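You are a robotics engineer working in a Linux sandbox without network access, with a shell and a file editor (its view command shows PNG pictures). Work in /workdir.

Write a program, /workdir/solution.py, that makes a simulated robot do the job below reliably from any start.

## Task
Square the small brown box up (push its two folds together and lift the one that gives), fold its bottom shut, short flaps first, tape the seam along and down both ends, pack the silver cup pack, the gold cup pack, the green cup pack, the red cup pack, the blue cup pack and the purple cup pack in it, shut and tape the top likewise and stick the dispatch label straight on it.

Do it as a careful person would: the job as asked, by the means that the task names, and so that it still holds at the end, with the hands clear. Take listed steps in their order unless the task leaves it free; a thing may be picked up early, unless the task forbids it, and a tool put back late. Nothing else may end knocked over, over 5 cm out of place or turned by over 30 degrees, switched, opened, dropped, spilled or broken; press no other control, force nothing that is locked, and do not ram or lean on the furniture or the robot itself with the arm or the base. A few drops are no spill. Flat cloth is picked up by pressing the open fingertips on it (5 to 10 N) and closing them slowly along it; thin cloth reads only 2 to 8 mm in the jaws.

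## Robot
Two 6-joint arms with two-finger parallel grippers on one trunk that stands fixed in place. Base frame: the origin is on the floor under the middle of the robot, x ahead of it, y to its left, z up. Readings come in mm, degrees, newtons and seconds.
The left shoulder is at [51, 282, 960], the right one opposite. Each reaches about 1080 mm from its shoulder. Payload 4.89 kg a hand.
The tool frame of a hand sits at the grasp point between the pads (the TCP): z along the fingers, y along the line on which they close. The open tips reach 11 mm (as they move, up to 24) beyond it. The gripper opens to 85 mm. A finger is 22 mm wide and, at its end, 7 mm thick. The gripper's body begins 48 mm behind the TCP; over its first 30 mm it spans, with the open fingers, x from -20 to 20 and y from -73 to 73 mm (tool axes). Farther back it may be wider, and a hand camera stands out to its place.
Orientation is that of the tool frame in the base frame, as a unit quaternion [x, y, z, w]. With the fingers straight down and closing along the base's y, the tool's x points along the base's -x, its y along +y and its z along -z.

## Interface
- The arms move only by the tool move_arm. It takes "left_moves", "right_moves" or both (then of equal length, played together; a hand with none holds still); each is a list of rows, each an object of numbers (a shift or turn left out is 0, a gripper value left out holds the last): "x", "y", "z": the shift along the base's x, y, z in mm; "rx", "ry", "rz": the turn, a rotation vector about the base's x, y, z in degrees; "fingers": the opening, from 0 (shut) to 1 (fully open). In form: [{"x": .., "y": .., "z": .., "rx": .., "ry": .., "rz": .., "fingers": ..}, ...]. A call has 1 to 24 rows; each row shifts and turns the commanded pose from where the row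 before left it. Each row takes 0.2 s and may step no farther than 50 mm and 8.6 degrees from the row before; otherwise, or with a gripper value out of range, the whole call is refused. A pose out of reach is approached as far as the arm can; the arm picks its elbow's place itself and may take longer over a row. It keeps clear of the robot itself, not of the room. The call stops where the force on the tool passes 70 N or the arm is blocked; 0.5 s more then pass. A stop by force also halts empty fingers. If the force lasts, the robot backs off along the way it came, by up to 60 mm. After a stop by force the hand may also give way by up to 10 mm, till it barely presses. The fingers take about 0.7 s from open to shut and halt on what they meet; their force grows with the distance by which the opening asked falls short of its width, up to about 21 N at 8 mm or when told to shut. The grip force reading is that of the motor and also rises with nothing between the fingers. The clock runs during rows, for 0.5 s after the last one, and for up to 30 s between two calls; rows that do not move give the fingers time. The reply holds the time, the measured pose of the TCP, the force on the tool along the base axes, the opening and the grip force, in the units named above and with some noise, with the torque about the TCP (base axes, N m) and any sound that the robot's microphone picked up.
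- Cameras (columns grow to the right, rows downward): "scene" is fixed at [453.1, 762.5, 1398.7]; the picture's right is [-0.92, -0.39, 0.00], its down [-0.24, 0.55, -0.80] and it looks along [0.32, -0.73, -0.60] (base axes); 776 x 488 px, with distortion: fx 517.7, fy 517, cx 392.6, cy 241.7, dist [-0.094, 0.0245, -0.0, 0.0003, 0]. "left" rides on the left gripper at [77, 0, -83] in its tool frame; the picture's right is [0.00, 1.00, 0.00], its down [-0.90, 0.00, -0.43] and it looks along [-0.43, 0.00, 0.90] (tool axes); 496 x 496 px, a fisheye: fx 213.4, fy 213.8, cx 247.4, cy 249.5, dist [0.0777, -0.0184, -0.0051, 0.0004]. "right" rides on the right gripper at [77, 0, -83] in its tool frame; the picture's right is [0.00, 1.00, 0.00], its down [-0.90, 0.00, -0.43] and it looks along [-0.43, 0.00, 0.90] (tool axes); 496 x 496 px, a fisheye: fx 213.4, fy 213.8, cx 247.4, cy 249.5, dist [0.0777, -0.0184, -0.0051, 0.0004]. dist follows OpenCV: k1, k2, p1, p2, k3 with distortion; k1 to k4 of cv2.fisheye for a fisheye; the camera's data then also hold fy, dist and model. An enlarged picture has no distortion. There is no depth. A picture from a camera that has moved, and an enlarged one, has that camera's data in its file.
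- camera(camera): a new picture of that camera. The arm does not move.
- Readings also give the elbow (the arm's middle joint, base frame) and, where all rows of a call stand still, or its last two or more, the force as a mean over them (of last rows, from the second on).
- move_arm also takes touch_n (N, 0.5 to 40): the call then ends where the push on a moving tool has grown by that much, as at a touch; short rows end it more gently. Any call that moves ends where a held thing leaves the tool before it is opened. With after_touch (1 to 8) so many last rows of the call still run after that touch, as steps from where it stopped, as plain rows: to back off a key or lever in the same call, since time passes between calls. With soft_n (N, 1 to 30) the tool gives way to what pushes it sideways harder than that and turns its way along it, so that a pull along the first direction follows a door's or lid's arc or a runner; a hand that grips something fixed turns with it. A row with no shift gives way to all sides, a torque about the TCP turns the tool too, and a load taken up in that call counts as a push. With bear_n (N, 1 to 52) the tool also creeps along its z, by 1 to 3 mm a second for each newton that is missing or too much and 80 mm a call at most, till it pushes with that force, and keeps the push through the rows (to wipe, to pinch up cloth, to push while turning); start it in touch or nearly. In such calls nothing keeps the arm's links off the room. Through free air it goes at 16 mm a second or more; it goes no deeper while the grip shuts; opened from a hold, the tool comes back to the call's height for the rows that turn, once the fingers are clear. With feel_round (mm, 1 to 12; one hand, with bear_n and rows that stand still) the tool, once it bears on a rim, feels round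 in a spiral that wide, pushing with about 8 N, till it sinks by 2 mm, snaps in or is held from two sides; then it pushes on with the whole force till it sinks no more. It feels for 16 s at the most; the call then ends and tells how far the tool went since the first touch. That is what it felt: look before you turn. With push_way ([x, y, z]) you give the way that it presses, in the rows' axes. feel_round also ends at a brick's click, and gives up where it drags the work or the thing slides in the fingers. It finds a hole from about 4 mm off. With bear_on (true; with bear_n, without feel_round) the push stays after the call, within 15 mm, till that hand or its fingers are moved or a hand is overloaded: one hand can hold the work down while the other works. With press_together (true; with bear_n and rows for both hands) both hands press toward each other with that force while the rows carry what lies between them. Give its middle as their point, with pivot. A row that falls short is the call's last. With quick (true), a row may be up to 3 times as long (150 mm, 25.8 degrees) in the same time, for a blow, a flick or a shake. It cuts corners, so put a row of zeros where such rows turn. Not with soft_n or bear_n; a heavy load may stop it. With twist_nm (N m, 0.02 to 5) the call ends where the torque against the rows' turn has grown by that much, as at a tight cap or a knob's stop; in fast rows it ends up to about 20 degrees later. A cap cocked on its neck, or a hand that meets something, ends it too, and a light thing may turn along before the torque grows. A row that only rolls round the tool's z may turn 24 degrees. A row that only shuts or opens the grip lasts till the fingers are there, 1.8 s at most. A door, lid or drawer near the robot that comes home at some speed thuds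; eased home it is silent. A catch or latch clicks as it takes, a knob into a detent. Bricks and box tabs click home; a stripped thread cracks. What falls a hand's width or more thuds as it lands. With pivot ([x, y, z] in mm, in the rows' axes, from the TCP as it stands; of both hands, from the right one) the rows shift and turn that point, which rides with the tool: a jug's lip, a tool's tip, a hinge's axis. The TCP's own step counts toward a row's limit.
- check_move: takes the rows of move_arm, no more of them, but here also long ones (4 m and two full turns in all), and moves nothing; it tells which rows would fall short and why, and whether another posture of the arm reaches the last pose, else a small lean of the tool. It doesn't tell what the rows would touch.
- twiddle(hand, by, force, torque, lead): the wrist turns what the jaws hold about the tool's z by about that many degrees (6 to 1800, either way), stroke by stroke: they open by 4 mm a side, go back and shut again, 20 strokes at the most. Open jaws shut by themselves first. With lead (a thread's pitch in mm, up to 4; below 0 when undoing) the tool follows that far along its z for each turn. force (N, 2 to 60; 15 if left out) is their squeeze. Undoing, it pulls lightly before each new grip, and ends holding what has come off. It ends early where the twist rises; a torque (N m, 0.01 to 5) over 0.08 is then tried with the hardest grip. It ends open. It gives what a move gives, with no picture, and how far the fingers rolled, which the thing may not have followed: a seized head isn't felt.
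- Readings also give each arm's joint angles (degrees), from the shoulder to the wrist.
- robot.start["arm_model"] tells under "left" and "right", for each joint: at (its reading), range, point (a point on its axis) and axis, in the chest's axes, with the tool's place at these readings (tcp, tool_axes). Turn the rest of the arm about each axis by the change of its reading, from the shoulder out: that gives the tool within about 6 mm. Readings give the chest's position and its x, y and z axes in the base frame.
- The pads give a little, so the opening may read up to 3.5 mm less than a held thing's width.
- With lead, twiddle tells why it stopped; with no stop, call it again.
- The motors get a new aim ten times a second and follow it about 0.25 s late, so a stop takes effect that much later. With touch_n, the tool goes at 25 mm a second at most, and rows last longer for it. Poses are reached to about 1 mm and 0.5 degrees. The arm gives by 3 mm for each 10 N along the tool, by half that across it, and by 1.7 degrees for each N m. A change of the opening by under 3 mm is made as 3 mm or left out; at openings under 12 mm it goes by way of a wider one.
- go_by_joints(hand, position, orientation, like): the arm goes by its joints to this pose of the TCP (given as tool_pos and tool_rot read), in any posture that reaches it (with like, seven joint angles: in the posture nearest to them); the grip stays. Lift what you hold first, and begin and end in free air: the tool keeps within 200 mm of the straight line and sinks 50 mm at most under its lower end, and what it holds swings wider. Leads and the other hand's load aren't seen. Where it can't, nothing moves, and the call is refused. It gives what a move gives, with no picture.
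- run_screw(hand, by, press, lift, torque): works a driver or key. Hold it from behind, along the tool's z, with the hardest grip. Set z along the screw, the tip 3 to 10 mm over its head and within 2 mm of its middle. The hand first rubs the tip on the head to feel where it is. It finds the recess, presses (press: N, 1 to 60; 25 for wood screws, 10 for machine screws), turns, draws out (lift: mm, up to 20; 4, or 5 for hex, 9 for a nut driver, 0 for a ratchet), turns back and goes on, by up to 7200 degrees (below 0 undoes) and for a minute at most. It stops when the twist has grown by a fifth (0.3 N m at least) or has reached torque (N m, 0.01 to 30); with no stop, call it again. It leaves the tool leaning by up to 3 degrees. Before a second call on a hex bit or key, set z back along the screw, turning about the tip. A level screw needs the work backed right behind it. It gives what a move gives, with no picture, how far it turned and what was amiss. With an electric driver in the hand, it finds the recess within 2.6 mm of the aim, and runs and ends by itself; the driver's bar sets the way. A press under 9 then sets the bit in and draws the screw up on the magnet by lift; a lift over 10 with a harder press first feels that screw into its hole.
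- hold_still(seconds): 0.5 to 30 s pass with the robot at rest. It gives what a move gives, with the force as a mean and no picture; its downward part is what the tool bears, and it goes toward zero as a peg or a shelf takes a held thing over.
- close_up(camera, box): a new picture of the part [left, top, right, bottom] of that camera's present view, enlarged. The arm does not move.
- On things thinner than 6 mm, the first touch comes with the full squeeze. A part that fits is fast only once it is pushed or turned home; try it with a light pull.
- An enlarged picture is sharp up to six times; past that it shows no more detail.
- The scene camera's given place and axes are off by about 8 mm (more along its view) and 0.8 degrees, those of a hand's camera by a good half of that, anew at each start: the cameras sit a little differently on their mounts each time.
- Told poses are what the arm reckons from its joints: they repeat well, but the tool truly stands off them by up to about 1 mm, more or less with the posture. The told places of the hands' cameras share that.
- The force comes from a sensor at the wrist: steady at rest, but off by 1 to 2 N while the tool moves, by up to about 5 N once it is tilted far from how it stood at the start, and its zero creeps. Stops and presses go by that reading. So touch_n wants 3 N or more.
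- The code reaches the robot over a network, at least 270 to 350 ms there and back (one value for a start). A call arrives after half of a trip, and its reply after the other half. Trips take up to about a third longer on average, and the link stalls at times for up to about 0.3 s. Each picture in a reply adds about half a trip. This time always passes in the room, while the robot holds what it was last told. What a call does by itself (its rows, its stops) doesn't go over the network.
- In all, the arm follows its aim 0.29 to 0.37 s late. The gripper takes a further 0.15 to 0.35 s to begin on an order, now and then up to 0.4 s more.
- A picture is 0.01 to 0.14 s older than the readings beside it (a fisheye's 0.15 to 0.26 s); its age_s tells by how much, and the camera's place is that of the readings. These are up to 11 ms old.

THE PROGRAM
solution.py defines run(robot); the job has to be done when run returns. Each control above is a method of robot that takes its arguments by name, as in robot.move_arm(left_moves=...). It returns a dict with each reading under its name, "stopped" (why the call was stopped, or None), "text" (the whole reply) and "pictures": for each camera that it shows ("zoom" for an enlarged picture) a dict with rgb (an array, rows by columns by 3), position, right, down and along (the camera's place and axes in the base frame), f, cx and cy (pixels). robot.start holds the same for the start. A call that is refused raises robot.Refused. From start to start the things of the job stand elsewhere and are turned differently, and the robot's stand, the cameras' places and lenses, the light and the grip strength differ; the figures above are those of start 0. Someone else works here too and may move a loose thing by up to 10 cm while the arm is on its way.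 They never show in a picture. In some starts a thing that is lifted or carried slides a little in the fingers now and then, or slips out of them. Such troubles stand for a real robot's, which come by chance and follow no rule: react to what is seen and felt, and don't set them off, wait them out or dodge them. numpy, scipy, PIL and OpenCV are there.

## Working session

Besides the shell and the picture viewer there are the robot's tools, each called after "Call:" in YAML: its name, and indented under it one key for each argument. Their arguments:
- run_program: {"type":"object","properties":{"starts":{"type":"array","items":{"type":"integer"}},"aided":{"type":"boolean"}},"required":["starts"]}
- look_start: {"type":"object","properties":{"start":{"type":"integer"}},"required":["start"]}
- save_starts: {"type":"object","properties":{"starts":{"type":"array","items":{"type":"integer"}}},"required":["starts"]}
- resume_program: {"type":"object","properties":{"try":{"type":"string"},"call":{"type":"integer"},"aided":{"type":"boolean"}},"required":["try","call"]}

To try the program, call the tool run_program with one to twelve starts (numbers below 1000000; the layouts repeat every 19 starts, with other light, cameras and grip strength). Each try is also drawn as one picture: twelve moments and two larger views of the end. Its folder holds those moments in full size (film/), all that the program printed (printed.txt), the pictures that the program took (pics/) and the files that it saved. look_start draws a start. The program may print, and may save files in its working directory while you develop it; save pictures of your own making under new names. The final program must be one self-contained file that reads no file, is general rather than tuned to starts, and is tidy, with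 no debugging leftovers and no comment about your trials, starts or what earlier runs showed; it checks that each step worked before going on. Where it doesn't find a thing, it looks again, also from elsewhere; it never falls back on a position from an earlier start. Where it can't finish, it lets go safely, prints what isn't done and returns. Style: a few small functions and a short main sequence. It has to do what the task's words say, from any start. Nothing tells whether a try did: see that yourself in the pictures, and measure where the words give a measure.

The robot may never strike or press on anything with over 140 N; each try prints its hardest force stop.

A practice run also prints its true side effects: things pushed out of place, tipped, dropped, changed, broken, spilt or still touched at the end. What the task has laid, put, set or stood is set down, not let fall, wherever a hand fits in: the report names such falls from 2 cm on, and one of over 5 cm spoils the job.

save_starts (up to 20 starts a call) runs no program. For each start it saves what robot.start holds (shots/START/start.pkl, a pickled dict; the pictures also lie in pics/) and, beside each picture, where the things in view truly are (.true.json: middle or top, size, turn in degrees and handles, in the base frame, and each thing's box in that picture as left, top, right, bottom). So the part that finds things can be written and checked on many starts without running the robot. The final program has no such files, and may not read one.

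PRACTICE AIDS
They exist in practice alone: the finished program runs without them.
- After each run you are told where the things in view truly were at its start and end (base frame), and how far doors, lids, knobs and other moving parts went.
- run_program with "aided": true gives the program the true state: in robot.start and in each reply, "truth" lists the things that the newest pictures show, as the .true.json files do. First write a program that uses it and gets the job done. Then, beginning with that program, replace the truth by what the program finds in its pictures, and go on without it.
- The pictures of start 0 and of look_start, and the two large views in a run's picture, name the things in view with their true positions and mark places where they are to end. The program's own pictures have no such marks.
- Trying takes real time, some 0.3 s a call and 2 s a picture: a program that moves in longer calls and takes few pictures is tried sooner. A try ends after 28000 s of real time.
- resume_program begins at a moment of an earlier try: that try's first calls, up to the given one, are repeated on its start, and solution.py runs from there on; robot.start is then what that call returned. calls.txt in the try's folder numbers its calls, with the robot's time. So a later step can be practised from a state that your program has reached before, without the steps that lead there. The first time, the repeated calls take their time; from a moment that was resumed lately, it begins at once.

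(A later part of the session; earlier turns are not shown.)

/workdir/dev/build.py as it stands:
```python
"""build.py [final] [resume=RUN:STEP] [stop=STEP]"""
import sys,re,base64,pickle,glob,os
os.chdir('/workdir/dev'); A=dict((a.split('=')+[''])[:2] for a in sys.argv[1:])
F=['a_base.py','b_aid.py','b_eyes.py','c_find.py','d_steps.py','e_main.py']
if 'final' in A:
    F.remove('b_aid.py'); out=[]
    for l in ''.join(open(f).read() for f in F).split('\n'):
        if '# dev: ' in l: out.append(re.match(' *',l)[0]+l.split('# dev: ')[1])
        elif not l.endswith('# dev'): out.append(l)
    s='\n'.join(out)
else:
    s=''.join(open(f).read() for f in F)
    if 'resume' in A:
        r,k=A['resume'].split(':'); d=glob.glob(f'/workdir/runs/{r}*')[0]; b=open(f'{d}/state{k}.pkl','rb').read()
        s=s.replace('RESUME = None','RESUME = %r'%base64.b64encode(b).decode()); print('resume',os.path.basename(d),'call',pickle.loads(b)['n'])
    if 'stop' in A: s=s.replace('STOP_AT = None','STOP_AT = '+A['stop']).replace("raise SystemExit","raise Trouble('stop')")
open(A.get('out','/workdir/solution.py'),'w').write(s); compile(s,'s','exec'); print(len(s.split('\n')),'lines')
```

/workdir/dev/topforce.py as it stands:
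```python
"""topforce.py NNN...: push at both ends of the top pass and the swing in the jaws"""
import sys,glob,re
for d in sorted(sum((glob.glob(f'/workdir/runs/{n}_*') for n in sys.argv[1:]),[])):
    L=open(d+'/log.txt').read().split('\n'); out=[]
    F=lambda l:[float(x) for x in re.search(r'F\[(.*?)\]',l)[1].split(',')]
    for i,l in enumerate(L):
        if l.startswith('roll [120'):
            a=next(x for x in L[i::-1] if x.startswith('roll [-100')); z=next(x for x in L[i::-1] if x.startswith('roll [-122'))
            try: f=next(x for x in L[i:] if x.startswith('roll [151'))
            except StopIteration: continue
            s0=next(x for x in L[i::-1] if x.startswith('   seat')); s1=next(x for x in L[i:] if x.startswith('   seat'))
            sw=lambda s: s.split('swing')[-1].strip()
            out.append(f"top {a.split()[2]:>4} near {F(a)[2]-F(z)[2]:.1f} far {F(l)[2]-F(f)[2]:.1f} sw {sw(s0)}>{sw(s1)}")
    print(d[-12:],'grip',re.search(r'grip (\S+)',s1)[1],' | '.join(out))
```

```bash
cd /workdir/dev; python3 build.py final; cp ../solution.py old/solution_085.py; python3 topforce.py 084; cat ../runs/084_*/printed.txt | head; for d in ../runs/084_*; do echo -n "${d: -3}: tapes $(grep -c '^   tape \[' $d/log.txt) slips $(grep -c SLIP $d/log.txt) thuds $(grep -c thud $d/log.txt) stocks $(grep -c '   stock' $d/log.txt) min "; grep '^   tape \[' $d/log.txt | tr -d '[]' | awk '{for(i=2;i<=NF;i++) if(m==""||$i+0<m) m=$i+0} END{print m}'; done
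```

```text
1540 lines
084_start212 grip 36.9 top  5.6 near 7.0 far 4.2 sw 0.8>1.8 | top   8. near 7.2 far 4.7 sw 0.3>2.3
084_start213 grip 34.5 top  5.4 near 7.7 far 5.6 sw 1.5>2.5 | top  5.2 near 6.1 far 5.2 sw -0.2>0.3
084_start214 grip 42.9 top  7.2 near 6.8 far 5.9 sw 0.7>2.3 | top   8. near 8.3 far 5.0 sw 0.8>2.6
084_start215 grip 39.7 top   7. near 7.4 far 5.3 sw 1.4>2.9 | top   8. near 5.7 far 4.6 sw -1.4>0.3
084_start216 grip 33.8 top   8. near 7.2 far 5.7 sw 0.2>1.0 | top  8.5 near 6.9 far 5.3 sw 1.5>2.6
084_start217 grip 28.2 top  9.9 near 6.6 far 4.4 sw -0.4>-0.2 | top  13. near 8.1 far 5.1 sw -5.6>-2.8
084_start218 grip 38.9 top  8.2 near 6.7 far 4.6 sw 1.0>1.5 | top  8.6 near 5.0 far 3.5 sw 0.6>2.3
084_start219 grip 22.0 top  8.4 near 6.8 far 3.9 sw 0.7>0.6 | top  9.8 near 5.2 far 3.3 sw -0.0>0.4
084_start220 grip 30.0 top  8.4 near 6.8 far 3.9 sw 1.1>2.1 | top  8.7 near 6.3 far 3.9 sw 1.5>2.8
084_start221 grip 41.4 top  8.9 near 6.5 far 4.9 sw -4.7>-1.5 | top  8.7 near 7.5 far 5.9 sw 0.2>1.4
084_start222 grip 36.6 top 10.1 near 7.2 far 4.3 sw 1.1>3.5 | top  9.7 near 5.5 far 4.0 sw 0.8>2.5
084_start223 grip 39.7 top  9.1 near 7.4 far 4.3 sw 0.9>2.9 | top  8.6 near 8.0 far 4.8 sw 0.8>2.7
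212: tapes 4 slips 0 thuds 0 stocks 1 min 20
213: tapes 4 slips 0 thuds 0 stocks 1 min 18
214: tapes 4 slips 0 thuds 0 stocks 1 min 24
215: tapes 4 slips 1 thuds 0 stocks 2 min 22
216: tapes 4 slips 1 thuds 0 stocks 1 min 21
217: tapes 4 slips 0 thuds 0 stocks 2 min 19
218: tapes 4 slips 0 thuds 0 stocks 1 min 22
219: tapes 4 slips 0 thuds 0 stocks 1 min 20
220: tapes 4 slips 1 thuds 0 stocks 1 min 19
221: tapes 4 slips 0 thuds 0 stocks 1 min 21
222: tapes 4 slips 0 thuds 0 stocks 1 min 23
223: tapes 4 slips 0 thuds 0 stocks 2 min 21
```

```bash
cd /workdir/dev
cmp ../solution.py old/solution_085.py && grep -c -E "# dev|truth|note\(| log\(" ../solution.py
```

```text
0
```

Call:
run_program:
  starts: [224,225,226,227,228,229,230,231,232,233,234,235]

```text
start 224: the program ran to its end; ended at 1108 s after 502 calls; force stops 0; side effects: none; picture: runs/085_start224/film.png
truly, at the start (base frame, mm): small brown box middle [755.0, 263.0, 742.0], turned -93.0 degrees; silver cup pack middle [791.0, -225.0, 774.0], turned 99.0 degrees; small brown box inside top [710.0, 265.0, 833.0], turned -93.0 degrees; gold cup pack middle [721.0, -80.0, 774.0], turned -94.0 degrees; green cup pack middle [901.0, -189.0, 774.0], turned -62.0 degrees; red cup pack middle [683.0, -179.0, 774.0], turned 69.0 degrees; blue cup pack middle [701.0, -282.0, 774.0], turned -15.0 degrees; purple cup pack middle [946.0, -273.0, 774.0], turned -161.0 degrees; dispatch label middle [1061.0, -137.0, 815.0], turned -87.0 degrees; small brown box back bottom flap middle [651.0, 88.0, 752.0], turned to 0.0 degrees (shut 90.0, open 0.0); small brown box front bottom flap middle [659.0, 268.0, 742.0], turned to 0.0 degrees (shut 90.0, open 0.0); small brown box left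 bottom flap middle [664.0, 307.0, 749.0], turned to 0.0 degrees (shut 90.0, open 0.0); small brown box right bottom flap middle [653.0, 48.0, 745.0], turned to -0.0 degrees (shut 90.0, open 0.0); small brown box back wall middle [747.0, 84.0, 752.0], turned to 178.0 degrees (shut 90.0, open 0.0); small brown box left wall middle [757.0, 303.0, 749.0], turned to 2.0 degrees (shut 90.0, open 0.0); small brown box back top flap middle [843.0, 79.0, 752.0], turned to 0.0 degrees (shut 90.0, open 0.0)
truly, at the end (base frame, mm): small brown box middle [654.0, 223.0, 792.0], turned 37.0 degrees; dispatch label middle [684.0, 179.0, 845.0], turned -53.0 degrees; small brown box left top flap middle [640.0, 96.0, 839.0], turned to 89.9 degrees (shut 90.0, open 0.0); small brown box front top flap middle [681.0, 186.0, 843.0], turned to 90.2 degrees (shut 90.0, open 0.0); small brown box left wall middle [603.0, 69.0, 792.0], turned to 90.7 degrees (shut 90.0, open 0.0); small brown box back top flap middle [735.0, 111.0, 843.0], turned to 90.2 degrees (shut 90.0, open 0.0); small brown box right top flap middle [777.0, 201.0, 837.0], turned to 93.3 degrees (shut 90.0, open 0.0); small brown box back wall middle [763.0, 75.0, 792.0], turned to 89.3 degrees (shut 90.0, open 0.0); small brown box right wall middle [813.0, 228.0, 792.0], turned to 90.7 degrees (shut 90.0, open 0.0)
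truly, parts that move: small brown box back bottom flap turns from 90 (shut) to 0 (open) degrees: 0 at the start, 0 to 90.5 on the way, 90 at the end; small brown box front bottom flap turns from 90 (shut) to 0 (open) degrees: 0 at the start, 0 to 90.5 on the way, 90 at the end; small brown box left bottom flap turns from 90 (shut) to 0 (open) degrees: 0 at the start, -1.3 to 158.7 on the way, 89.8 at the end; small brown box right bottom flap turns from 90 (shut) to 0 (open) degrees: -0 at the start, -0.6 to 154.5 on the way, 89.8 at the end; small brown box back wall turns from 90 (shut) to 0 (open) degrees: 178 at the start, 45 to 178 on the way, 89.3 at the end; small brown box left wall turns from 90 (shut) to 0 (open) degrees: 2 at the start, 2 to 135 on the way, 90.7 at the end; small brown box back top flap turns from 90 (shut) to 0 (open) degrees: 0 at the start, -0.1 to 90.3 on the way, 90.2 at the end; small brown box left top flap turns from 90 (shut) to 0 (open) degrees: 0 at the start, 0 to 104.2 on the way, 89.9 at the end

start 225: the program ran to its end; ended at 1086 s after 500 calls; force stops 0; side effects: none; picture: runs/085_start225/film.png
truly, at the start (base frame, mm): small brown box middle [738.0, 287.0, 742.0], turned -73.0 degrees; silver cup pack middle [715.0, -165.0, 774.0], turned 147.0 degrees; small brown box inside top [696.0, 274.0, 833.0], turned -73.0 degrees; gold cup pack middle [743.0, -66.0, 774.0], turned -115.0 degrees; green cup pack middle [977.0, -238.0, 774.0], turned -76.0 degrees; red cup pack middle [837.0, -112.0, 774.0], turned -15.0 degrees; blue cup pack middle [639.0, -84.0, 774.0], turned -174.0 degrees; purple cup pack middle [830.0, -206.0, 774.0], turned -13.0 degrees; dispatch label middle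 [950.0, -127.0, 815.0], turned -82.0 degrees; small brown box front bottom flap middle [646.0, 258.0, 742.0], turned to 0.0 degrees (shut 90.0, open 0.0); small brown box left bottom flap middle [638.0, 298.0, 749.0], turned to 0.0 degrees (shut 90.0, open 0.0); small brown box back bottom flap middle [700.0, 86.0, 752.0], turned to 0.0 degrees (shut 90.0, open 0.0); small brown box left wall middle [726.0, 325.0, 749.0], turned to 2.0 degrees (shut 90.0, open 0.0); small brown box back wall middle [792.0, 115.0, 752.0], turned to 178.0 degrees (shut 90.0, open 0.0); small brown box left top flap middle [814.0, 353.0, 749.0], turned to 0.0 degrees (shut 90.0, open 0.0); small brown box front top flap middle [830.0, 315.0, 742.0], turned to 0.0 degrees (shut 90.0, open 0.0)
truly, at the end (base frame, mm): small brown box middle [652.0, 220.0, 792.0], turned 36.0 degrees; dispatch label middle [680.0, 176.0, 845.0], turned -54.0 degrees; small brown box left top flap middle [637.0, 95.0, 839.0], turned to 89.9 degrees (shut 90.0, open 0.0); small brown box front top flap middle [679.0, 183.0, 843.0], turned to 90.2 degrees (shut 90.0, open 0.0); small brown box left wall middle [601.0, 68.0, 792.0], turned to 89.9 degrees (shut 90.0, open 0.0); small brown box back top flap middle [734.0, 109.0, 843.0], turned to 90.2 degrees (shut 90.0, open 0.0); small brown box right top flap middle [776.0, 198.0, 837.0], turned to 92.9 degrees (shut 90.0, open 0.0); small brown box back wall middle [761.0, 72.0, 792.0], turned to 90.1 degrees (shut 90.0, open 0.0); small brown box right wall middle [813.0, 225.0, 792.0], turned to 89.9 degrees (shut 90.0, open 0.0); red tape gun middle [801.0, 571.0, 769.0], turned 0.0 degrees
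truly, parts that move: small brown box front bottom flap turns from 90 (shut) to 0 (open) degrees: 0 at the start, 0 to 90.5 on the way, 90 at the end; small brown box left bottom flap turns from 90 (shut) to 0 (open) degrees: 0 at the start, -0.5 to 155.8 on the way, 89.8 at the end; small brown box back bottom flap turns from 90 (shut) to 0 (open) degrees: 0 at the start, 0 to 90.5 on the way, 90 at the end; small brown box left wall turns from 90 (shut) to 0 (open) degrees: 2 at the start, 2 to 135 on the way, 89.9 at the end; small brown box back wall turns from 90 (shut) to 0 (open) degrees: 178 at the start, 45 to 178 on the way, 90.1 at the end; small brown box left top flap turns from 90 (shut) to 0 (open) degrees: 0 at the start, 0 to 104.2 on the way, 89.9 at the end; small brown box front top flap turns from 90 (shut) to 0 (open) degrees: 0 at the start, 0 to 90.4 on the way, 90.2 at the end; small brown box back top flap turns from 90 (shut) to 0 (open) degrees: 0 at the start, -0.1 to 90.3 on the way, 90.2 at the end

start 226: the program ran to its end; ended at 1051 s after 501 calls; force stops 0; side effects: none; picture: runs/085_start226/film.png
truly, at the start (base frame, mm): small brown box middle [769.0, 214.0, 742.0], turned -96.0 degrees; silver cup pack middle [650.0, -120.0, 774.0], turned 17.0 degrees; small brown box inside top [725.0, 219.0, 833.0], turned -96.0 degrees; gold cup pack middle [743.0, -124.0, 774.0], turned 19.0 degrees; green cup pack middle [824.0, -280.0, 774.0], turned -86.0 degrees; red cup pack middle [644.0, -245.0, 774.0], turned 14.0 degrees; blue cup pack middle [737.0, -233.0, 774.0], turned 152.0 degrees; purple cup pack middle [838.0, -190.0, 774.0], turned 93.0 degrees; dispatch label middle [945.0,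 -146.0, 815.0], turned -88.0 degrees; small brown box front bottom flap middle [673.0, 225.0, 742.0], turned to 0.0 degrees (shut 90.0, open 0.0); small brown box left bottom flap middle [682.0, 264.0, 749.0], turned to 0.0 degrees (shut 90.0, open 0.0); small brown box back bottom flap middle [653.0, 46.0, 752.0], turned to 0.0 degrees (shut 90.0, open 0.0); small brown box left wall middle [774.0, 254.0, 749.0], turned to 2.0 degrees (shut 90.0, open 0.0); small brown box back wall middle [749.0, 35.0, 752.0], turned to 178.0 degrees (shut 90.0, open 0.0); small brown box left top flap middle [866.0, 243.0, 749.0], turned to 0.0 degrees (shut 90.0, open 0.0); small brown box front top flap middle [865.0, 203.0, 742.0], turned to 0.0 degrees (shut 90.0, open 0.0)
truly, at the end (base frame, mm): small brown box middle [657.0, 223.0, 792.0], turned 38.0 degrees; dispatch label middle [683.0, 177.0, 845.0], turned -53.0 degrees; small brown box left top flap middle [644.0, 95.0, 839.0], turned to 89.9 degrees (shut 90.0, open 0.0); small brown box front top flap middle [685.0, 187.0, 843.0], turned to 90.2 degrees (shut 90.0, open 0.0); small brown box left wall middle [607.0, 68.0, 792.0], turned to 91.8 degrees (shut 90.0, open 0.0); small brown box back top flap middle [737.0, 111.0, 843.0], turned to 90.2 degrees (shut 90.0, open 0.0); small brown box right top flap middle [778.0, 203.0, 837.0], turned to 93.2 degrees (shut 90.0, open 0.0); small brown box back wall middle [765.0, 75.0, 792.0], turned to 88.2 degrees (shut 90.0, open 0.0); small brown box right wall middle [815.0, 230.0, 792.0], turned to 91.8 degrees (shut 90.0, open 0.0); red tape gun middle [817.0, 530.0, 769.0], turned 5.0 degrees
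truly, parts that move: small brown box front bottom flap turns from 90 (shut) to 0 (open) degrees: 0 at the start, 0 to 90.4 on the way, 90 at the end; small brown box left bottom flap turns from 90 (shut) to 0 (open) degrees: 0 at the start, -0.9 to 155.8 on the way, 89.8 at the end; small brown box back bottom flap turns from 90 (shut) to 0 (open) degrees: 0 at the start, 0 to 90.4 on the way, 90 at the end; small brown box left wall turns from 90 (shut) to 0 (open) degrees: 2 at the start, 2 to 135 on the way, 91.8 at the end; small brown box back wall turns from 90 (shut) to 0 (open) degrees: 178 at the start, 45 to 178 on the way, 88.2 at the end; small brown box left top flap turns from 90 (shut) to 0 (open) degrees: 0 at the start, 0 to 104.2 on the way, 89.9 at the end; small brown box front top flap turns from 90 (shut) to 0 (open) degrees: 0 at the start, 0 to 90.3 on the way, 90.2 at the end; small brown box back top flap turns from 90 (shut) to 0 (open) degrees: 0 at the start, 0 to 90.3 on the way, 90.2 at the end

start 227: the program ran to its end; ended at 1033 s after 504 calls; force stops 0; side effects: none; picture: runs/085_start227/film.png
truly, at the start (base frame, mm): silver cup pack middle [610.0, -33.0, 774.0], turned -158.0 degrees; small brown box inside top [720.0, 340.0, 833.0], turned -90.0 degrees; gold cup pack middle [745.0, -45.0, 774.0], turned -90.0 degrees; green cup pack middle [847.0, -21.0, 774.0], turned 43.0 degrees; red cup pack middle [684.0, -158.0, 774.0], turned -49.0 degrees; blue cup pack middle [767.0, -121.0, 774.0], turned 76.0 degrees; purple cup pack middle [840.0, -152.0, 774.0], turned 84.0 degrees; dispatch label middle [940.0, -80.0, 815.0], turned -90.0 degrees; small brown box left bottom flap middle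 [673.0, 380.0, 749.0], turned to 0.0 degrees (shut 90.0, open 0.0); small brown box left wall middle [765.0, 380.0, 749.0], turned to 2.0 degrees (shut 90.0, open 0.0); small brown box front bottom flap middle [669.0, 340.0, 742.0], turned to 0.0 degrees (shut 90.0, open 0.0); small brown box left top flap middle [857.0, 380.0, 749.0], turned to 0.0 degrees (shut 90.0, open 0.0); small brown box front top flap middle [861.0, 340.0, 742.0], turned to 0.0 degrees (shut 90.0, open 0.0); small brown box back bottom flap middle [669.0, 160.0, 752.0], turned to 0.0 degrees (shut 90.0, open 0.0); small brown box back wall middle [765.0, 160.0, 752.0], turned to 178.0 degrees (shut 90.0, open 0.0); red tape gun middle [789.0, 592.0, 769.0], turned -10.0 degrees
truly, at the end (base frame, mm): small brown box middle [652.0, 222.0, 792.0], turned 37.0 degrees; dispatch label middle [680.0, 176.0, 845.0], turned -54.0 degrees; small brown box left top flap middle [637.0, 96.0, 839.0], turned to 90.0 degrees (shut 90.0, open 0.0); small brown box front top flap middle [679.0, 186.0, 843.0], turned to 90.2 degrees (shut 90.0, open 0.0); small brown box left wall middle [600.0, 69.0, 792.0], turned to 90.7 degrees (shut 90.0, open 0.0); small brown box back top flap middle [733.0, 111.0, 843.0], turned to 90.2 degrees (shut 90.0, open 0.0); small brown box right top flap middle [775.0, 200.0, 836.0], turned to 93.6 degrees (shut 90.0, open 0.0); small brown box back wall middle [760.0, 74.0, 792.0], turned to 89.3 degrees (shut 90.0, open 0.0); red tape gun middle [790.0, 589.0, 769.0], turned -10.0 degrees
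truly, parts that move: small brown box left bottom flap turns from 90 (shut) to 0 (open) degrees: 0 at the start, 0 to 156.3 on the way, 89.8 at the end; small brown box left wall turns from 90 (shut) to 0 (open) degrees: 2 at the start, 2 to 135 on the way, 90.7 at the end; small brown box front bottom flap turns from 90 (shut) to 0 (open) degrees: 0 at the start, 0 to 90.4 on the way, 90 at the end; small brown box left top flap turns from 90 (shut) to 0 (open) degrees: 0 at the start, -0.1 to 104.2 on the way, 90 at the end; small brown box front top flap turns from 90 (shut) to 0 (open) degrees: 0 at the start, 0 to 90.4 on the way, 90.2 at the end; small brown box back bottom flap turns from 90 (shut) to 0 (open) degrees: 0 at the start, 0 to 90.4 on the way, 90 at the end; small brown box back wall turns from 90 (shut) to 0 (open) degrees: 178 at the start, 45 to 178 on the way, 89.3 at the end; small brown box right bottom flap turns from 90 (shut) to 0 (open) degrees: -0 at the start, -0.9 to 155 on the way, 89.7 at the end

start 228: the program ran to its end; ended at 1166 s after 574 calls; force stops 0; side effects: none; picture: runs/085_start228/film.png
truly, at the start (base frame, mm): small brown box middle [687.0, 269.0, 742.0], turned -75.0 degrees; silver cup pack middle [686.0, -85.0, 774.0], turned 174.0 degrees; small brown box inside top [644.0, 258.0, 833.0], turned -75.0 degrees; gold cup pack middle [975.0, -240.0, 774.0], turned 172.0 degrees; green cup pack middle [842.0, -99.0, 774.0], turned -93.0 degrees; red cup pack middle [664.0, -228.0, 774.0], turned -95.0 degrees; blue cup pack middle [749.0, -203.0, 774.0], turned -81.0 degrees; purple cup pack middle [829.0, -188.0, 774.0], turned -62.0 degrees; dispatch label middle [962.0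, -104.0, 815.0], turned -86.0 degrees; small brown box left bottom flap middle [588.0, 284.0, 749.0], turned to 0.0 degrees (shut 90.0, open 0.0); small brown box front bottom flap middle [594.0, 245.0, 742.0], turned to 0.0 degrees (shut 90.0, open 0.0); small brown box left wall middle [677.0, 308.0, 749.0], turned to 2.0 degrees (shut 90.0, open 0.0); small brown box back bottom flap middle [640.0, 71.0, 752.0], turned to 0.0 degrees (shut 90.0, open 0.0); small brown box back wall middle [733.0, 95.0, 752.0], turned to 178.0 degrees (shut 90.0, open 0.0); small brown box left top flap middle [767.0, 332.0, 749.0], turned to 0.0 degrees (shut 90.0, open 0.0); small brown box front top flap middle [781.0, 294.0, 742.0], turned to 0.0 degrees (shut 90.0, open 0.0)
truly, at the end (base frame, mm): small brown box middle [653.0, 222.0, 792.0], turned 37.0 degrees; dispatch label middle [681.0, 176.0, 845.0], turned -54.0 degrees; small brown box left top flap middle [639.0, 97.0, 839.0], turned to 89.9 degrees (shut 90.0, open 0.0); small brown box front top flap middle [680.0, 186.0, 843.0], turned to 90.2 degrees (shut 90.0, open 0.0); small brown box left wall middle [602.0, 70.0, 792.0], turned to 89.9 degrees (shut 90.0, open 0.0); small brown box back top flap middle [735.0, 112.0, 843.0], turned to 90.2 degrees (shut 90.0, open 0.0); small brown box right top flap middle [777.0, 200.0, 837.0], turned to 92.8 degrees (shut 90.0, open 0.0); small brown box back wall middle [762.0, 75.0, 792.0], turned to 90.1 degrees (shut 90.0, open 0.0); small brown box right wall middle [814.0, 227.0, 792.0], turned to 89.9 degrees (shut 90.0, open 0.0); red tape gun middle [799.0, 569.0, 769.0], turned -30.0 degrees
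truly, parts that move: small brown box left bottom flap turns from 90 (shut) to 0 (open) degrees: 0 at the start, -2.3 to 156.2 on the way, 89.8 at the end; small brown box front bottom flap turns from 90 (shut) to 0 (open) degrees: 0 at the start, 0 to 90.5 on the way, 90 at the end; small brown box left wall turns from 90 (shut) to 0 (open) degrees: 2 at the start, 2 to 135 on the way, 89.9 at the end; small brown box back bottom flap turns from 90 (shut) to 0 (open) degrees: 0 at the start, 0 to 90.5 on the way, 90 at the end; small brown box back wall turns from 90 (shut) to 0 (open) degrees: 178 at the start, 45 to 178 on the way, 90.1 at the end; small brown box left top flap turns from 90 (shut) to 0 (open) degrees: 0 at the start, 0 to 104.4 on the way, 89.9 at the end; small brown box front top flap turns from 90 (shut) to 0 (open) degrees: 0 at the start, -0.4 to 90.4 on the way, 90.2 at the end; small brown box right wall turns from 90 (shut) to 0 (open) degrees: 2 at the start, 2 to 135 on the way, 89.9 at the end

start 229: the program ran to its end; ended at 1104 s after 527 calls; force stops 0; side effects: none; picture: runs/085_start229/film.png
truly, at the start (base frame, mm): small brown box middle [765.0, 290.0, 742.0], turned -90.0 degrees; silver cup pack middle [615.0, -101.0, 774.0], turned -43.0 degrees; small brown box inside top [720.0, 290.0, 833.0], turned -90.0 degrees; gold cup pack middle [734.0, -74.0, 774.0], turned -174.0 degrees; green cup pack middle [830.0, -95.0, 774.0], turned -81.0 degrees; red cup pack middle [652.0, -217.0, 774.0], turned -124.0 degrees; blue cup pack middle [813.0, -228.0, 774.0], turned 87.0 degrees; purple cup pack middle [910.0, -250.0, 774.0], turned -121.0 degrees; dispatch label middle [940.0,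 -130.0, 815.0], turned -90.0 degrees; small brown box front bottom flap middle [669.0, 290.0, 742.0], turned to 0.0 degrees (shut 90.0, open 0.0); small brown box left bottom flap middle [673.0, 330.0, 749.0], turned to 0.0 degrees (shut 90.0, open 0.0); small brown box back bottom flap middle [669.0, 110.0, 752.0], turned to 0.0 degrees (shut 90.0, open 0.0); small brown box left wall middle [765.0, 330.0, 749.0], turned to 2.0 degrees (shut 90.0, open 0.0); small brown box right bottom flap middle [673.0, 70.0, 745.0], turned to -0.0 degrees (shut 90.0, open 0.0); small brown box back wall middle [765.0, 110.0, 752.0], turned to 178.0 degrees (shut 90.0, open 0.0); small brown box left top flap middle [857.0, 330.0, 749.0], turned to 0.0 degrees (shut 90.0, open 0.0)
truly, at the end (base frame, mm): small brown box middle [654.0, 221.0, 792.0], turned 37.0 degrees; dispatch label middle [681.0, 174.0, 845.0], turned -54.0 degrees; small brown box left top flap middle [640.0, 93.0, 839.0], turned to 90.0 degrees (shut 90.0, open 0.0); small brown box front top flap middle [682.0, 185.0, 843.0], turned to 90.2 degrees (shut 90.0, open 0.0); small brown box left wall middle [603.0, 66.0, 792.0], turned to 91.8 degrees (shut 90.0, open 0.0); small brown box back top flap middle [733.0, 108.0, 843.0], turned to 90.2 degrees (shut 90.0, open 0.0); small brown box right top flap middle [775.0, 200.0, 836.0], turned to 94.0 degrees (shut 90.0, open 0.0); small brown box back wall middle [761.0, 72.0, 792.0], turned to 88.2 degrees (shut 90.0, open 0.0); small brown box right wall middle [812.0, 226.0, 792.0], turned to 91.8 degrees (shut 90.0, open 0.0); red tape gun middle [788.0, 542.0, 769.0], turned -9.0 degrees
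truly, parts that move: small brown box front bottom flap turns from 90 (shut) to 0 (open) degrees: 0 at the start, 0 to 90.4 on the way, 90 at the end; small brown box left bottom flap turns from 90 (shut) to 0 (open) degrees: 0 at the start, -0.2 to 157.7 on the way, 89.8 at the end; small brown box back bottom flap turns from 90 (shut) to 0 (open) degrees: 0 at the start, 0 to 90.4 on the way, 90 at the end; small brown box left wall turns from 90 (shut) to 0 (open) degrees: 2 at the start, 2 to 135 on the way, 91.8 at the end; small brown box right bottom flap turns from 90 (shut) to 0 (open) degrees: -0 at the start, -0.7 to 154.3 on the way, 89.8 at the end; small brown box back wall turns from 90 (shut) to 0 (open) degrees: 178 at the start, 45 to 178 on the way, 88.2 at the end; small brown box left top flap turns from 90 (shut) to 0 (open) degrees: 0 at the start, 0 to 104.2 on the way, 90 at the end; small brown box back top flap turns from 90 (shut) to 0 (open) degrees: 0 at the start, -0.1 to 90.3 on the way, 90.2 at the end

start 230: the program ran to its end; ended at 1077 s after 506 calls; force stops 0; side effects: none; picture: runs/085_start230/film.png
truly, at the start (base frame, mm): small brown box middle [693.0, 362.0, 742.0], turned -85.0 degrees; silver cup pack middle [624.0, -11.0, 774.0], turned 15.0 degrees; small brown box inside top [649.0, 358.0, 833.0], turned -85.0 degrees; gold cup pack middle [708.0, -19.0, 774.0], turned -41.0 degrees; green cup pack middle [827.0, -28.0, 774.0], turned 57.0 degrees; red cup pack middle [611.0, -173.0, 774.0], turned 141.0 degrees; blue cup pack middle [721.0, -110.0, 774.0], turned 126.0 degrees; purple cup pack middle [811.0, -124.0, 774.0], turned -24.0 degrees; dispatch label middle [971.0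, -72.0, 815.0], turned -70.0 degrees; small brown box front bottom flap middle [597.0, 353.0, 742.0], turned to 0.0 degrees (shut 90.0, open 0.0); small brown box left bottom flap middle [598.0, 394.0, 749.0], turned to 0.0 degrees (shut 90.0, open 0.0); small brown box left wall middle [690.0, 402.0, 749.0], turned to 2.0 degrees (shut 90.0, open 0.0); small brown box back bottom flap middle [613.0, 174.0, 752.0], turned to 0.0 degrees (shut 90.0, open 0.0); small brown box back wall middle [709.0, 182.0, 752.0], turned to 178.0 degrees (shut 90.0, open 0.0); small brown box right bottom flap middle [620.0, 135.0, 745.0], turned to -0.0 degrees (shut 90.0, open 0.0); small brown box left top flap middle [782.0, 409.0, 749.0], turned to 0.0 degrees (shut 90.0, open 0.0)
truly, at the end (base frame, mm): small brown box middle [653.0, 222.0, 792.0], turned 38.0 degrees; dispatch label middle [682.0, 179.0, 845.0], turned -53.0 degrees; small brown box left top flap middle [641.0, 94.0, 839.0], turned to 89.9 degrees (shut 90.0, open 0.0); small brown box front top flap middle [681.0, 186.0, 843.0], turned to 90.2 degrees (shut 90.0, open 0.0); small brown box left wall middle [604.0, 66.0, 792.0], turned to 91.8 degrees (shut 90.0, open 0.0); small brown box back top flap middle [734.0, 110.0, 843.0], turned to 90.2 degrees (shut 90.0, open 0.0); small brown box right top flap middle [774.0, 203.0, 836.0], turned to 93.5 degrees (shut 90.0, open 0.0); small brown box back wall middle [762.0, 74.0, 792.0], turned to 88.2 degrees (shut 90.0, open 0.0); small brown box right wall middle [811.0, 230.0, 792.0], turned to 91.8 degrees (shut 90.0, open 0.0)
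truly, parts that move: small brown box front bottom flap turns from 90 (shut) to 0 (open) degrees: 0 at the start, 0 to 90.4 on the way, 90 at the end; small brown box left bottom flap turns from 90 (shut) to 0 (open) degrees: 0 at the start, -2.1 to 156.1 on the way, 89.8 at the end; small brown box left wall turns from 90 (shut) to 0 (open) degrees: 2 at the start, 2 to 135 on the way, 91.8 at the end; small brown box back bottom flap turns from 90 (shut) to 0 (open) degrees: 0 at the start, 0 to 90.4 on the way, 90 at the end; small brown box back wall turns from 90 (shut) to 0 (open) degrees: 178 at the start, 45 to 178 on the way, 88.2 at the end; small brown box right bottom flap turns from 90 (shut) to 0 (open) degrees: -0 at the start, -0.8 to 154.3 on the way, 89.8 at the end; small brown box left top flap turns from 90 (shut) to 0 (open) degrees: 0 at the start, 0 to 104.2 on the way, 89.9 at the end; small brown box front top flap turns from 90 (shut) to 0 (open) degrees: 0 at the start, -0.2 to 90.3 on the way, 90.2 at the end

start 231: the program ran to its end; ended at 1084 s after 503 calls; force stops 0; side effects: none; picture: runs/085_start231/film.png
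truly, at the start (base frame, mm): silver cup pack middle [612.0, -75.0, 774.0], turned -142.0 degrees; small brown box inside top [720.0, 290.0, 833.0], turned -90.0 degrees; gold cup pack middle [745.0, -95.0, 774.0], turned -90.0 degrees; green cup pack middle [824.0, -76.0, 774.0], turned 84.0 degrees; red cup pack middle [670.0, -216.0, 774.0], turned -145.0 degrees; blue cup pack middle [913.0, -230.0, 774.0], turned -174.0 degrees; purple cup pack middle [777.0, -171.0, 774.0], turned -98.0 degrees; dispatch label middle [940.0, -130.0, 815.0], turned -90.0 degrees; small brown box left bottom flap middle [673.0, 330.0, 749.0], turned to 0.0 degrees (shut 90.0, open 0.0); small brown box front bottom flap middle [669.0, 290.0, 742.0], turned to 0.0 degrees (shut 90.0, open 0.0); small brown box left wall middle [765.0, 330.0, 749.0], turned to 2.0 degrees (shut 90.0, open 0.0); small brown box back bottom flap middle [669.0, 110.0, 752.0], turned to 0.0 degrees (shut 90.0, open 0.0); small brown box left top flap middle [857.0, 330.0, 749.0], turned to 0.0 degrees (shut 90.0, open 0.0); small brown box front top flap middle [861.0, 290.0, 742.0], turned to 0.0 degrees (shut 90.0, open 0.0); small brown box back wall middle [765.0, 110.0, 752.0], turned to 178.0 degrees (shut 90.0, open 0.0); small brown box right bottom flap middle [673.0, 70.0, 745.0], turned to -0.0 degrees (shut 90.0, open 0.0)
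truly, at the end (base frame, mm): small brown box middle [654.0, 221.0, 792.0], turned 38.0 degrees; dispatch label middle [680.0, 176.0, 845.0], turned -53.0 degrees; small brown box left top flap middle [641.0, 94.0, 839.0], turned to 89.9 degrees (shut 90.0, open 0.0); small brown box front top flap middle [682.0, 185.0, 843.0], turned to 90.2 degrees (shut 90.0, open 0.0); small brown box left wall middle [604.0, 67.0, 792.0], turned to 91.1 degrees (shut 90.0, open 0.0); small brown box back top flap middle [735.0, 110.0, 843.0], turned to 90.2 degrees (shut 90.0, open 0.0); small brown box right top flap middle [776.0, 201.0, 837.0], turned to 92.2 degrees (shut 90.0, open 0.0); small brown box back wall middle [763.0, 73.0, 792.0], turned to 88.9 degrees (shut 90.0, open 0.0); red tape gun middle [785.0, 540.0, 769.0], turned -9.0 degrees
truly, parts that move: small brown box left bottom flap turns from 90 (shut) to 0 (open) degrees: 0 at the start, -1.1 to 154.9 on the way, 89.8 at the end; small brown box front bottom flap turns from 90 (shut) to 0 (open) degrees: 0 at the start, 0 to 90.4 on the way, 90 at the end; small brown box left wall turns from 90 (shut) to 0 (open) degrees: 2 at the start, 2 to 135 on the way, 91.1 at the end; small brown box back bottom flap turns from 90 (shut) to 0 (open) degrees: 0 at the start, 0 to 90.4 on the way, 90 at the end; small brown box left top flap turns from 90 (shut) to 0 (open) degrees: 0 at the start, 0 to 104.2 on the way, 89.9 at the end; small brown box front top flap turns from 90 (shut) to 0 (open) degrees: 0 at the start, 0 to 90.3 on the way, 90.2 at the end; small brown box back wall turns from 90 (shut) to 0 (open) degrees: 178 at the start, 45 to 178 on the way, 88.9 at the end; small brown box right bottom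 flap turns from 90 (shut) to 0 (open) degrees: -0 at the start, -0.7 to 154.4 on the way, 89.8 at the end

start 232: the program ran to its end; ended at 1088 s after 501 calls; force stops 0; side effects: none; picture: runs/085_start232/film.png
truly, at the start (base frame, mm): small brown box middle [763.0, 316.0, 742.0], turned -95.0 degrees; silver cup pack middle [676.0, -17.0, 774.0], turned 63.0 degrees; small brown box inside top [718.0, 320.0, 833.0], turned -95.0 degrees; gold cup pack middle [778.0, -77.0, 774.0], turned 128.0 degrees; green cup pack middle [902.0, -61.0, 774.0], turned 72.0 degrees; red cup pack middle [680.0, -104.0, 774.0], turned -158.0 degrees; blue cup pack middle [709.0, -189.0, 774.0], turned 58.0 degrees; purple cup pack middle [873.0, -148.0, 774.0], turned -121.0 degrees; dispatch label middle [1044.0, -36.0, 815.0], turned -115.0 degrees; small brown box back bottom flap middle [650.0, 145.0, 752.0], turned to 0.0 degrees (shut 90.0, open 0.0); small brown box right bottom flap middle [651.0, 105.0, 745.0], turned to -0.0 degrees (shut 90.0, open 0.0); small brown box front bottom flap middle [667.0, 325.0, 742.0], turned to 0.0 degrees (shut 90.0, open 0.0); small brown box left bottom flap middle [674.0, 364.0, 749.0], turned to 0.0 degrees (shut 90.0, open 0.0); small brown box back wall middle [746.0, 137.0, 752.0], turned to 178.0 degrees (shut 90.0, open 0.0); small brown box left wall middle [766.0, 356.0, 749.0], turned to 2.0 degrees (shut 90.0, open 0.0)
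truly, at the end (base frame, mm): small brown box middle [653.0, 224.0, 792.0], turned 36.0 degrees; dispatch label middle [681.0, 177.0, 845.0], turned -54.0 degrees; small brown box left top flap middle [638.0, 99.0, 839.0], turned to 89.9 degrees (shut 90.0, open 0.0); small brown box front top flap middle [680.0, 187.0, 843.0], turned to 90.2 degrees (shut 90.0, open 0.0); small brown box left wall middle [601.0, 72.0, 792.0], turned to 90.1 degrees (shut 90.0, open 0.0); small brown box back top flap middle [735.0, 113.0, 843.0], turned to 90.2 degrees (shut 90.0, open 0.0); small brown box right top flap middle [777.0, 201.0, 837.0], turned to 92.4 degrees (shut 90.0, open 0.0); small brown box back wall middle [762.0, 76.0, 792.0], turned to 89.9 degrees (shut 90.0, open 0.0); small brown box right wall middle [814.0, 228.0, 792.0], turned to 90.1 degrees (shut 90.0, open 0.0)
truly, parts that move: small brown box back bottom flap turns from 90 (shut) to 0 (open) degrees: 0 at the start, 0 to 90.5 on the way, 90 at the end; small brown box right bottom flap turns from 90 (shut) to 0 (open) degrees: -0 at the start, -1.2 to 155.7 on the way, 89.7 at the end; small brown box front bottom flap turns from 90 (shut) to 0 (open) degrees: 0 at the start, 0 to 90.5 on the way, 90 at the end; small brown box left bottom flap turns from 90 (shut) to 0 (open) degrees: 0 at the start, -1.1 to 158.7 on the way, 89.8 at the end; small brown box back wall turns from 90 (shut) to 0 (open) degrees: 178 at the start, 45 to 178 on the way, 89.9 at the end; small brown box left wall turns from 90 (shut) to 0 (open) degrees: 2 at the start, 2 to 135 on the way, 90.1 at the end; small brown box left top flap turns from 90 (shut) to 0 (open) degrees: 0 at the start, 0 to 104.1 on the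 way, 89.9 at the end; small brown box back top flap turns from 90 (shut) to 0 (open) degrees: 0 at the start, -0.2 to 90.3 on the way, 90.2 at the end

start 233: the program ran to its end; ended at 1103 s after 525 calls; force stops 0; side effects: none; picture: runs/085_start233/film.png
truly, at the start (base frame, mm): small brown box middle [752.0, 251.0, 742.0], turned -90.0 degrees; silver cup pack middle [703.0, -103.0, 774.0], turned -166.0 degrees; small brown box inside top [707.0, 251.0, 833.0], turned -90.0 degrees; gold cup pack middle [838.0, -208.0, 774.0], turned 6.0 degrees; green cup pack middle [844.0, -101.0, 774.0], turned -126.0 degrees; red cup pack middle [675.0, -177.0, 774.0], turned -2.0 degrees; blue cup pack middle [740.0, -262.0, 774.0], turned -75.0 degrees; purple cup pack middle [838.0, -293.0, 774.0], turned -32.0 degrees; dispatch label middle [1008.0, -129.0, 815.0], turned -85.0 degrees; small brown box left bottom flap middle [659.0, 290.0, 749.0], turned to 0.0 degrees (shut 90.0, open 0.0); small brown box front bottom flap middle [655.0, 250.0, 742.0], turned to 0.0 degrees (shut 90.0, open 0.0); small brown box left wall middle [751.0, 291.0, 749.0], turned to 2.0 degrees (shut 90.0, open 0.0); small brown box back bottom flap middle [657.0, 70.0, 752.0], turned to 0.0 degrees (shut 90.0, open 0.0); small brown box back wall middle [753.0, 71.0, 752.0], turned to 178.0 degrees (shut 90.0, open 0.0); small brown box left top flap middle [844.0, 292.0, 749.0], turned to 0.0 degrees (shut 90.0, open 0.0); small brown box front top flap middle [848.0, 252.0, 742.0], turned to 0.0 degrees (shut 90.0, open 0.0)
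truly, at the end (base frame, mm): small brown box middle [651.0, 219.0, 792.0], turned 38.0 degrees; dispatch label middle [677.0, 174.0, 845.0], turned -53.0 degrees; small brown box left top flap middle [638.0, 92.0, 839.0], turned to 90.0 degrees (shut 90.0, open 0.0); small brown box front top flap middle [679.0, 182.0, 843.0], turned to 90.2 degrees (shut 90.0, open 0.0); small brown box left wall middle [601.0, 64.0, 792.0], turned to 90.9 degrees (shut 90.0, open 0.0); small brown box back top flap middle [733.0, 107.0, 843.0], turned to 90.2 degrees (shut 90.0, open 0.0); small brown box right top flap middle [774.0, 198.0, 836.0], turned to 93.7 degrees (shut 90.0, open 0.0); small brown box back wall middle [761.0, 71.0, 792.0], turned to 89.1 degrees (shut 90.0, open 0.0); red tape gun middle [761.0, 534.0, 769.0], turned -16.0 degrees; small brown box right wall middle [810.0, 225.0, 792.0], turned to 90.9 degrees (shut 90.0, open 0.0)
truly, parts that move: small brown box left bottom flap turns from 90 (shut) to 0 (open) degrees: 0 at the start, -1.1 to 156.4 on the way, 89.8 at the end; small brown box front bottom flap turns from 90 (shut) to 0 (open) degrees: 0 at the start, -0.2 to 90.4 on the way, 90 at the end; small brown box left wall turns from 90 (shut) to 0 (open) degrees: 2 at the start, 2 to 135 on the way, 90.9 at the end; small brown box back bottom flap turns from 90 (shut) to 0 (open) degrees: 0 at the start, 0 to 90.4 on the way, 90 at the end; small brown box back wall turns from 90 (shut) to 0 (open) degrees: 178 at the start, 45 to 178 on the way, 89.1 at the end; small brown box left top flap turns from 90 (shut) to 0 (open) degrees: 0 at the start, 0 to 104.2 on the way, 90 at the end; small brown box front top flap turns from 90 (shut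) to 0 (open) degrees: 0 at the start, 0 to 90.4 on the way, 90.2 at the end; small brown box right bottom flap turns from 90 (shut) to 0 (open) degrees: -0 at the start, -0.3 to 154.8 on the way, 89.8 at the end

start 234: the program ran to its end; ended at 1109 s after 531 calls; force stops 0; side effects: none; picture: runs/085_start234/film.png
truly, at the start (base frame, mm): small brown box middle [765.0, 290.0, 742.0], turned -90.0 degrees; silver cup pack middle [679.0, -92.0, 774.0], turned -90.0 degrees; small brown box inside top [720.0, 290.0, 833.0], turned -90.0 degrees; gold cup pack middle [745.0, -95.0, 774.0], turned -90.0 degrees; green cup pack middle [854.0, -76.0, 774.0], turned -6.0 degrees; red cup pack middle [607.0, -210.0, 774.0], turned 135.0 degrees; blue cup pack middle [738.0, -208.0, 774.0], turned 12.0 degrees; purple cup pack middle [872.0, -250.0, 774.0], turned -6.0 degrees; dispatch label middle [940.0, -130.0, 815.0], turned -90.0 degrees; small brown box left bottom flap middle [673.0, 330.0, 749.0], turned to 0.0 degrees (shut 90.0, open 0.0); small brown box front bottom flap middle [669.0, 290.0, 742.0], turned to 0.0 degrees (shut 90.0, open 0.0); small brown box left wall middle [765.0, 330.0, 749.0], turned to 2.0 degrees (shut 90.0, open 0.0); small brown box left top flap middle [857.0, 330.0, 749.0], turned to 0.0 degrees (shut 90.0, open 0.0); small brown box front top flap middle [861.0, 290.0, 742.0], turned to 0.0 degrees (shut 90.0, open 0.0); red tape gun middle [789.0, 542.0, 769.0], turned -10.0 degrees; small brown box back bottom flap middle [669.0, 110.0, 752.0], turned to 0.0 degrees (shut 90.0, open 0.0)
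truly, at the end (base frame, mm): small brown box middle [649.0, 221.0, 792.0], turned 36.0 degrees; dispatch label middle [677.0, 176.0, 845.0], turned -55.0 degrees; small brown box left top flap middle [634.0, 97.0, 839.0], turned to 89.9 degrees (shut 90.0, open 0.0); small brown box front top flap middle [676.0, 184.0, 843.0], turned to 90.2 degrees (shut 90.0, open 0.0); small brown box left wall middle [597.0, 70.0, 792.0], turned to 89.2 degrees (shut 90.0, open 0.0); small brown box back top flap middle [732.0, 110.0, 843.0], turned to 90.2 degrees (shut 90.0, open 0.0); small brown box right top flap middle [774.0, 197.0, 836.0], turned to 93.7 degrees (shut 90.0, open 0.0); small brown box back wall middle [758.0, 73.0, 792.0], turned to 90.8 degrees (shut 90.0, open 0.0); small brown box right wall middle [811.0, 224.0, 792.0], turned to 89.2 degrees (shut 90.0, open 0.0); red tape gun middle [793.0, 544.0, 769.0], turned -9.0 degrees
truly, parts that move: small brown box left bottom flap turns from 90 (shut) to 0 (open) degrees: 0 at the start, -2.1 to 157.6 on the way, 89.8 at the end; small brown box front bottom flap turns from 90 (shut) to 0 (open) degrees: 0 at the start, 0 to 90.4 on the way, 90 at the end; small brown box left wall turns from 90 (shut) to 0 (open) degrees: 2 at the start, 2 to 135 on the way, 89.2 at the end; small brown box left top flap turns from 90 (shut) to 0 (open) degrees: 0 at the start, 0 to 104.2 on the way, 89.9 at the end; small brown box front top flap turns from 90 (shut) to 0 (open) degrees: 0 at the start, 0 to 90.5 on the way, 90.2 at the end; small brown box back bottom flap turns from 90 (shut) to 0 (open) degrees: 0 at the start, 0 to 90.4 on the way, 90 at the end; small brown box back wall turns from 90 (shut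) to 0 (open) degrees: 178 at the start, 45 to 178 on the way, 90.8 at the end; small brown box back top flap turns from 90 (shut) to 0 (open) degrees: 0 at the start, 0 to 90.3 on the way, 90.2 at the end

start 235: the program ran to its end; ended at 1262 s after 595 calls; force stops 0; side effects: none; picture: runs/085_start235/film.png
truly, at the start (base frame, mm): silver cup pack middle [660.0, -95.0, 774.0], turned -99.0 degrees; small brown box inside top [720.0, 290.0, 833.0], turned -90.0 degrees; gold cup pack middle [747.0, -85.0, 774.0], turned 149.0 degrees; green cup pack middle [865.0, -61.0, 774.0], turned -81.0 degrees; red cup pack middle [624.0, -207.0, 774.0], turned 36.0 degrees; blue cup pack middle [744.0, -206.0, 774.0], turned -19.0 degrees; purple cup pack middle [825.0, -215.0, 774.0], turned -81.0 degrees; dispatch label middle [940.0, -130.0, 815.0], turned -90.0 degrees; small brown box left bottom flap middle [673.0, 330.0, 749.0], turned to 0.0 degrees (shut 90.0, open 0.0); small brown box front bottom flap middle [669.0, 290.0, 742.0], turned to 0.0 degrees (shut 90.0, open 0.0); small brown box left wall middle [765.0, 330.0, 749.0], turned to 2.0 degrees (shut 90.0, open 0.0); small brown box back bottom flap middle [669.0, 110.0, 752.0], turned to 0.0 degrees (shut 90.0, open 0.0); small brown box left top flap middle [857.0, 330.0, 749.0], turned to 0.0 degrees (shut 90.0, open 0.0); small brown box front top flap middle [861.0, 290.0, 742.0], turned to 0.0 degrees (shut 90.0, open 0.0); small brown box back wall middle [765.0, 110.0, 752.0], turned to 178.0 degrees (shut 90.0, open 0.0); red tape gun middle [789.0, 542.0, 769.0], turned -10.0 degrees
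truly, at the end (base frame, mm): small brown box middle [657.0, 223.0, 792.0], turned 37.0 degrees; dispatch label middle [682.0, 176.0, 845.0], turned -53.0 degrees; small brown box left top flap middle [643.0, 95.0, 839.0], turned to 89.9 degrees (shut 90.0, open 0.0); small brown box front top flap middle [684.0, 186.0, 843.0], turned to 90.2 degrees (shut 90.0, open 0.0); small brown box left wall middle [606.0, 68.0, 792.0], turned to 91.6 degrees (shut 90.0, open 0.0); small brown box back top flap middle [736.0, 110.0, 843.0], turned to 90.2 degrees (shut 90.0, open 0.0); small brown box right top flap middle [778.0, 202.0, 836.0], turned to 93.9 degrees (shut 90.0, open 0.0); small brown box back wall middle [764.0, 74.0, 792.0], turned to 88.4 degrees (shut 90.0, open 0.0); red tape gun middle [791.0, 542.0, 769.0], turned -9.0 degrees
truly, parts that move: small brown box left bottom flap turns from 90 (shut) to 0 (open) degrees: 0 at the start, -1.4 to 155.6 on the way, 89.8 at the end; small brown box front bottom flap turns from 90 (shut) to 0 (open) degrees: 0 at the start, 0 to 90.4 on the way, 90 at the end; small brown box left wall turns from 90 (shut) to 0 (open) degrees: 2 at the start, 2 to 135 on the way, 91.6 at the end; small brown box back bottom flap turns from 90 (shut) to 0 (open) degrees: 0 at the start, 0 to 90.5 on the way, 90 at the end; small brown box left top flap turns from 90 (shut) to 0 (open) degrees: 0 at the start, 0 to 104.2 on the way, 89.9 at the end; small brown box front top flap turns from 90 (shut) to 0 (open) degrees: 0 at the start, 0 to 90.4 on the way, 90.2 at the end; small brown box back wall turns from 90 (shut) to 0 (open) degrees: 178 at the start, 45 to 178 on the way, 88.4 at the end; small brown box right bottom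 flap turns from 90 (shut) to 0 (open) degrees: -0 at the start, -0.9 to 157.3 on the way, 90.2 at the end
```

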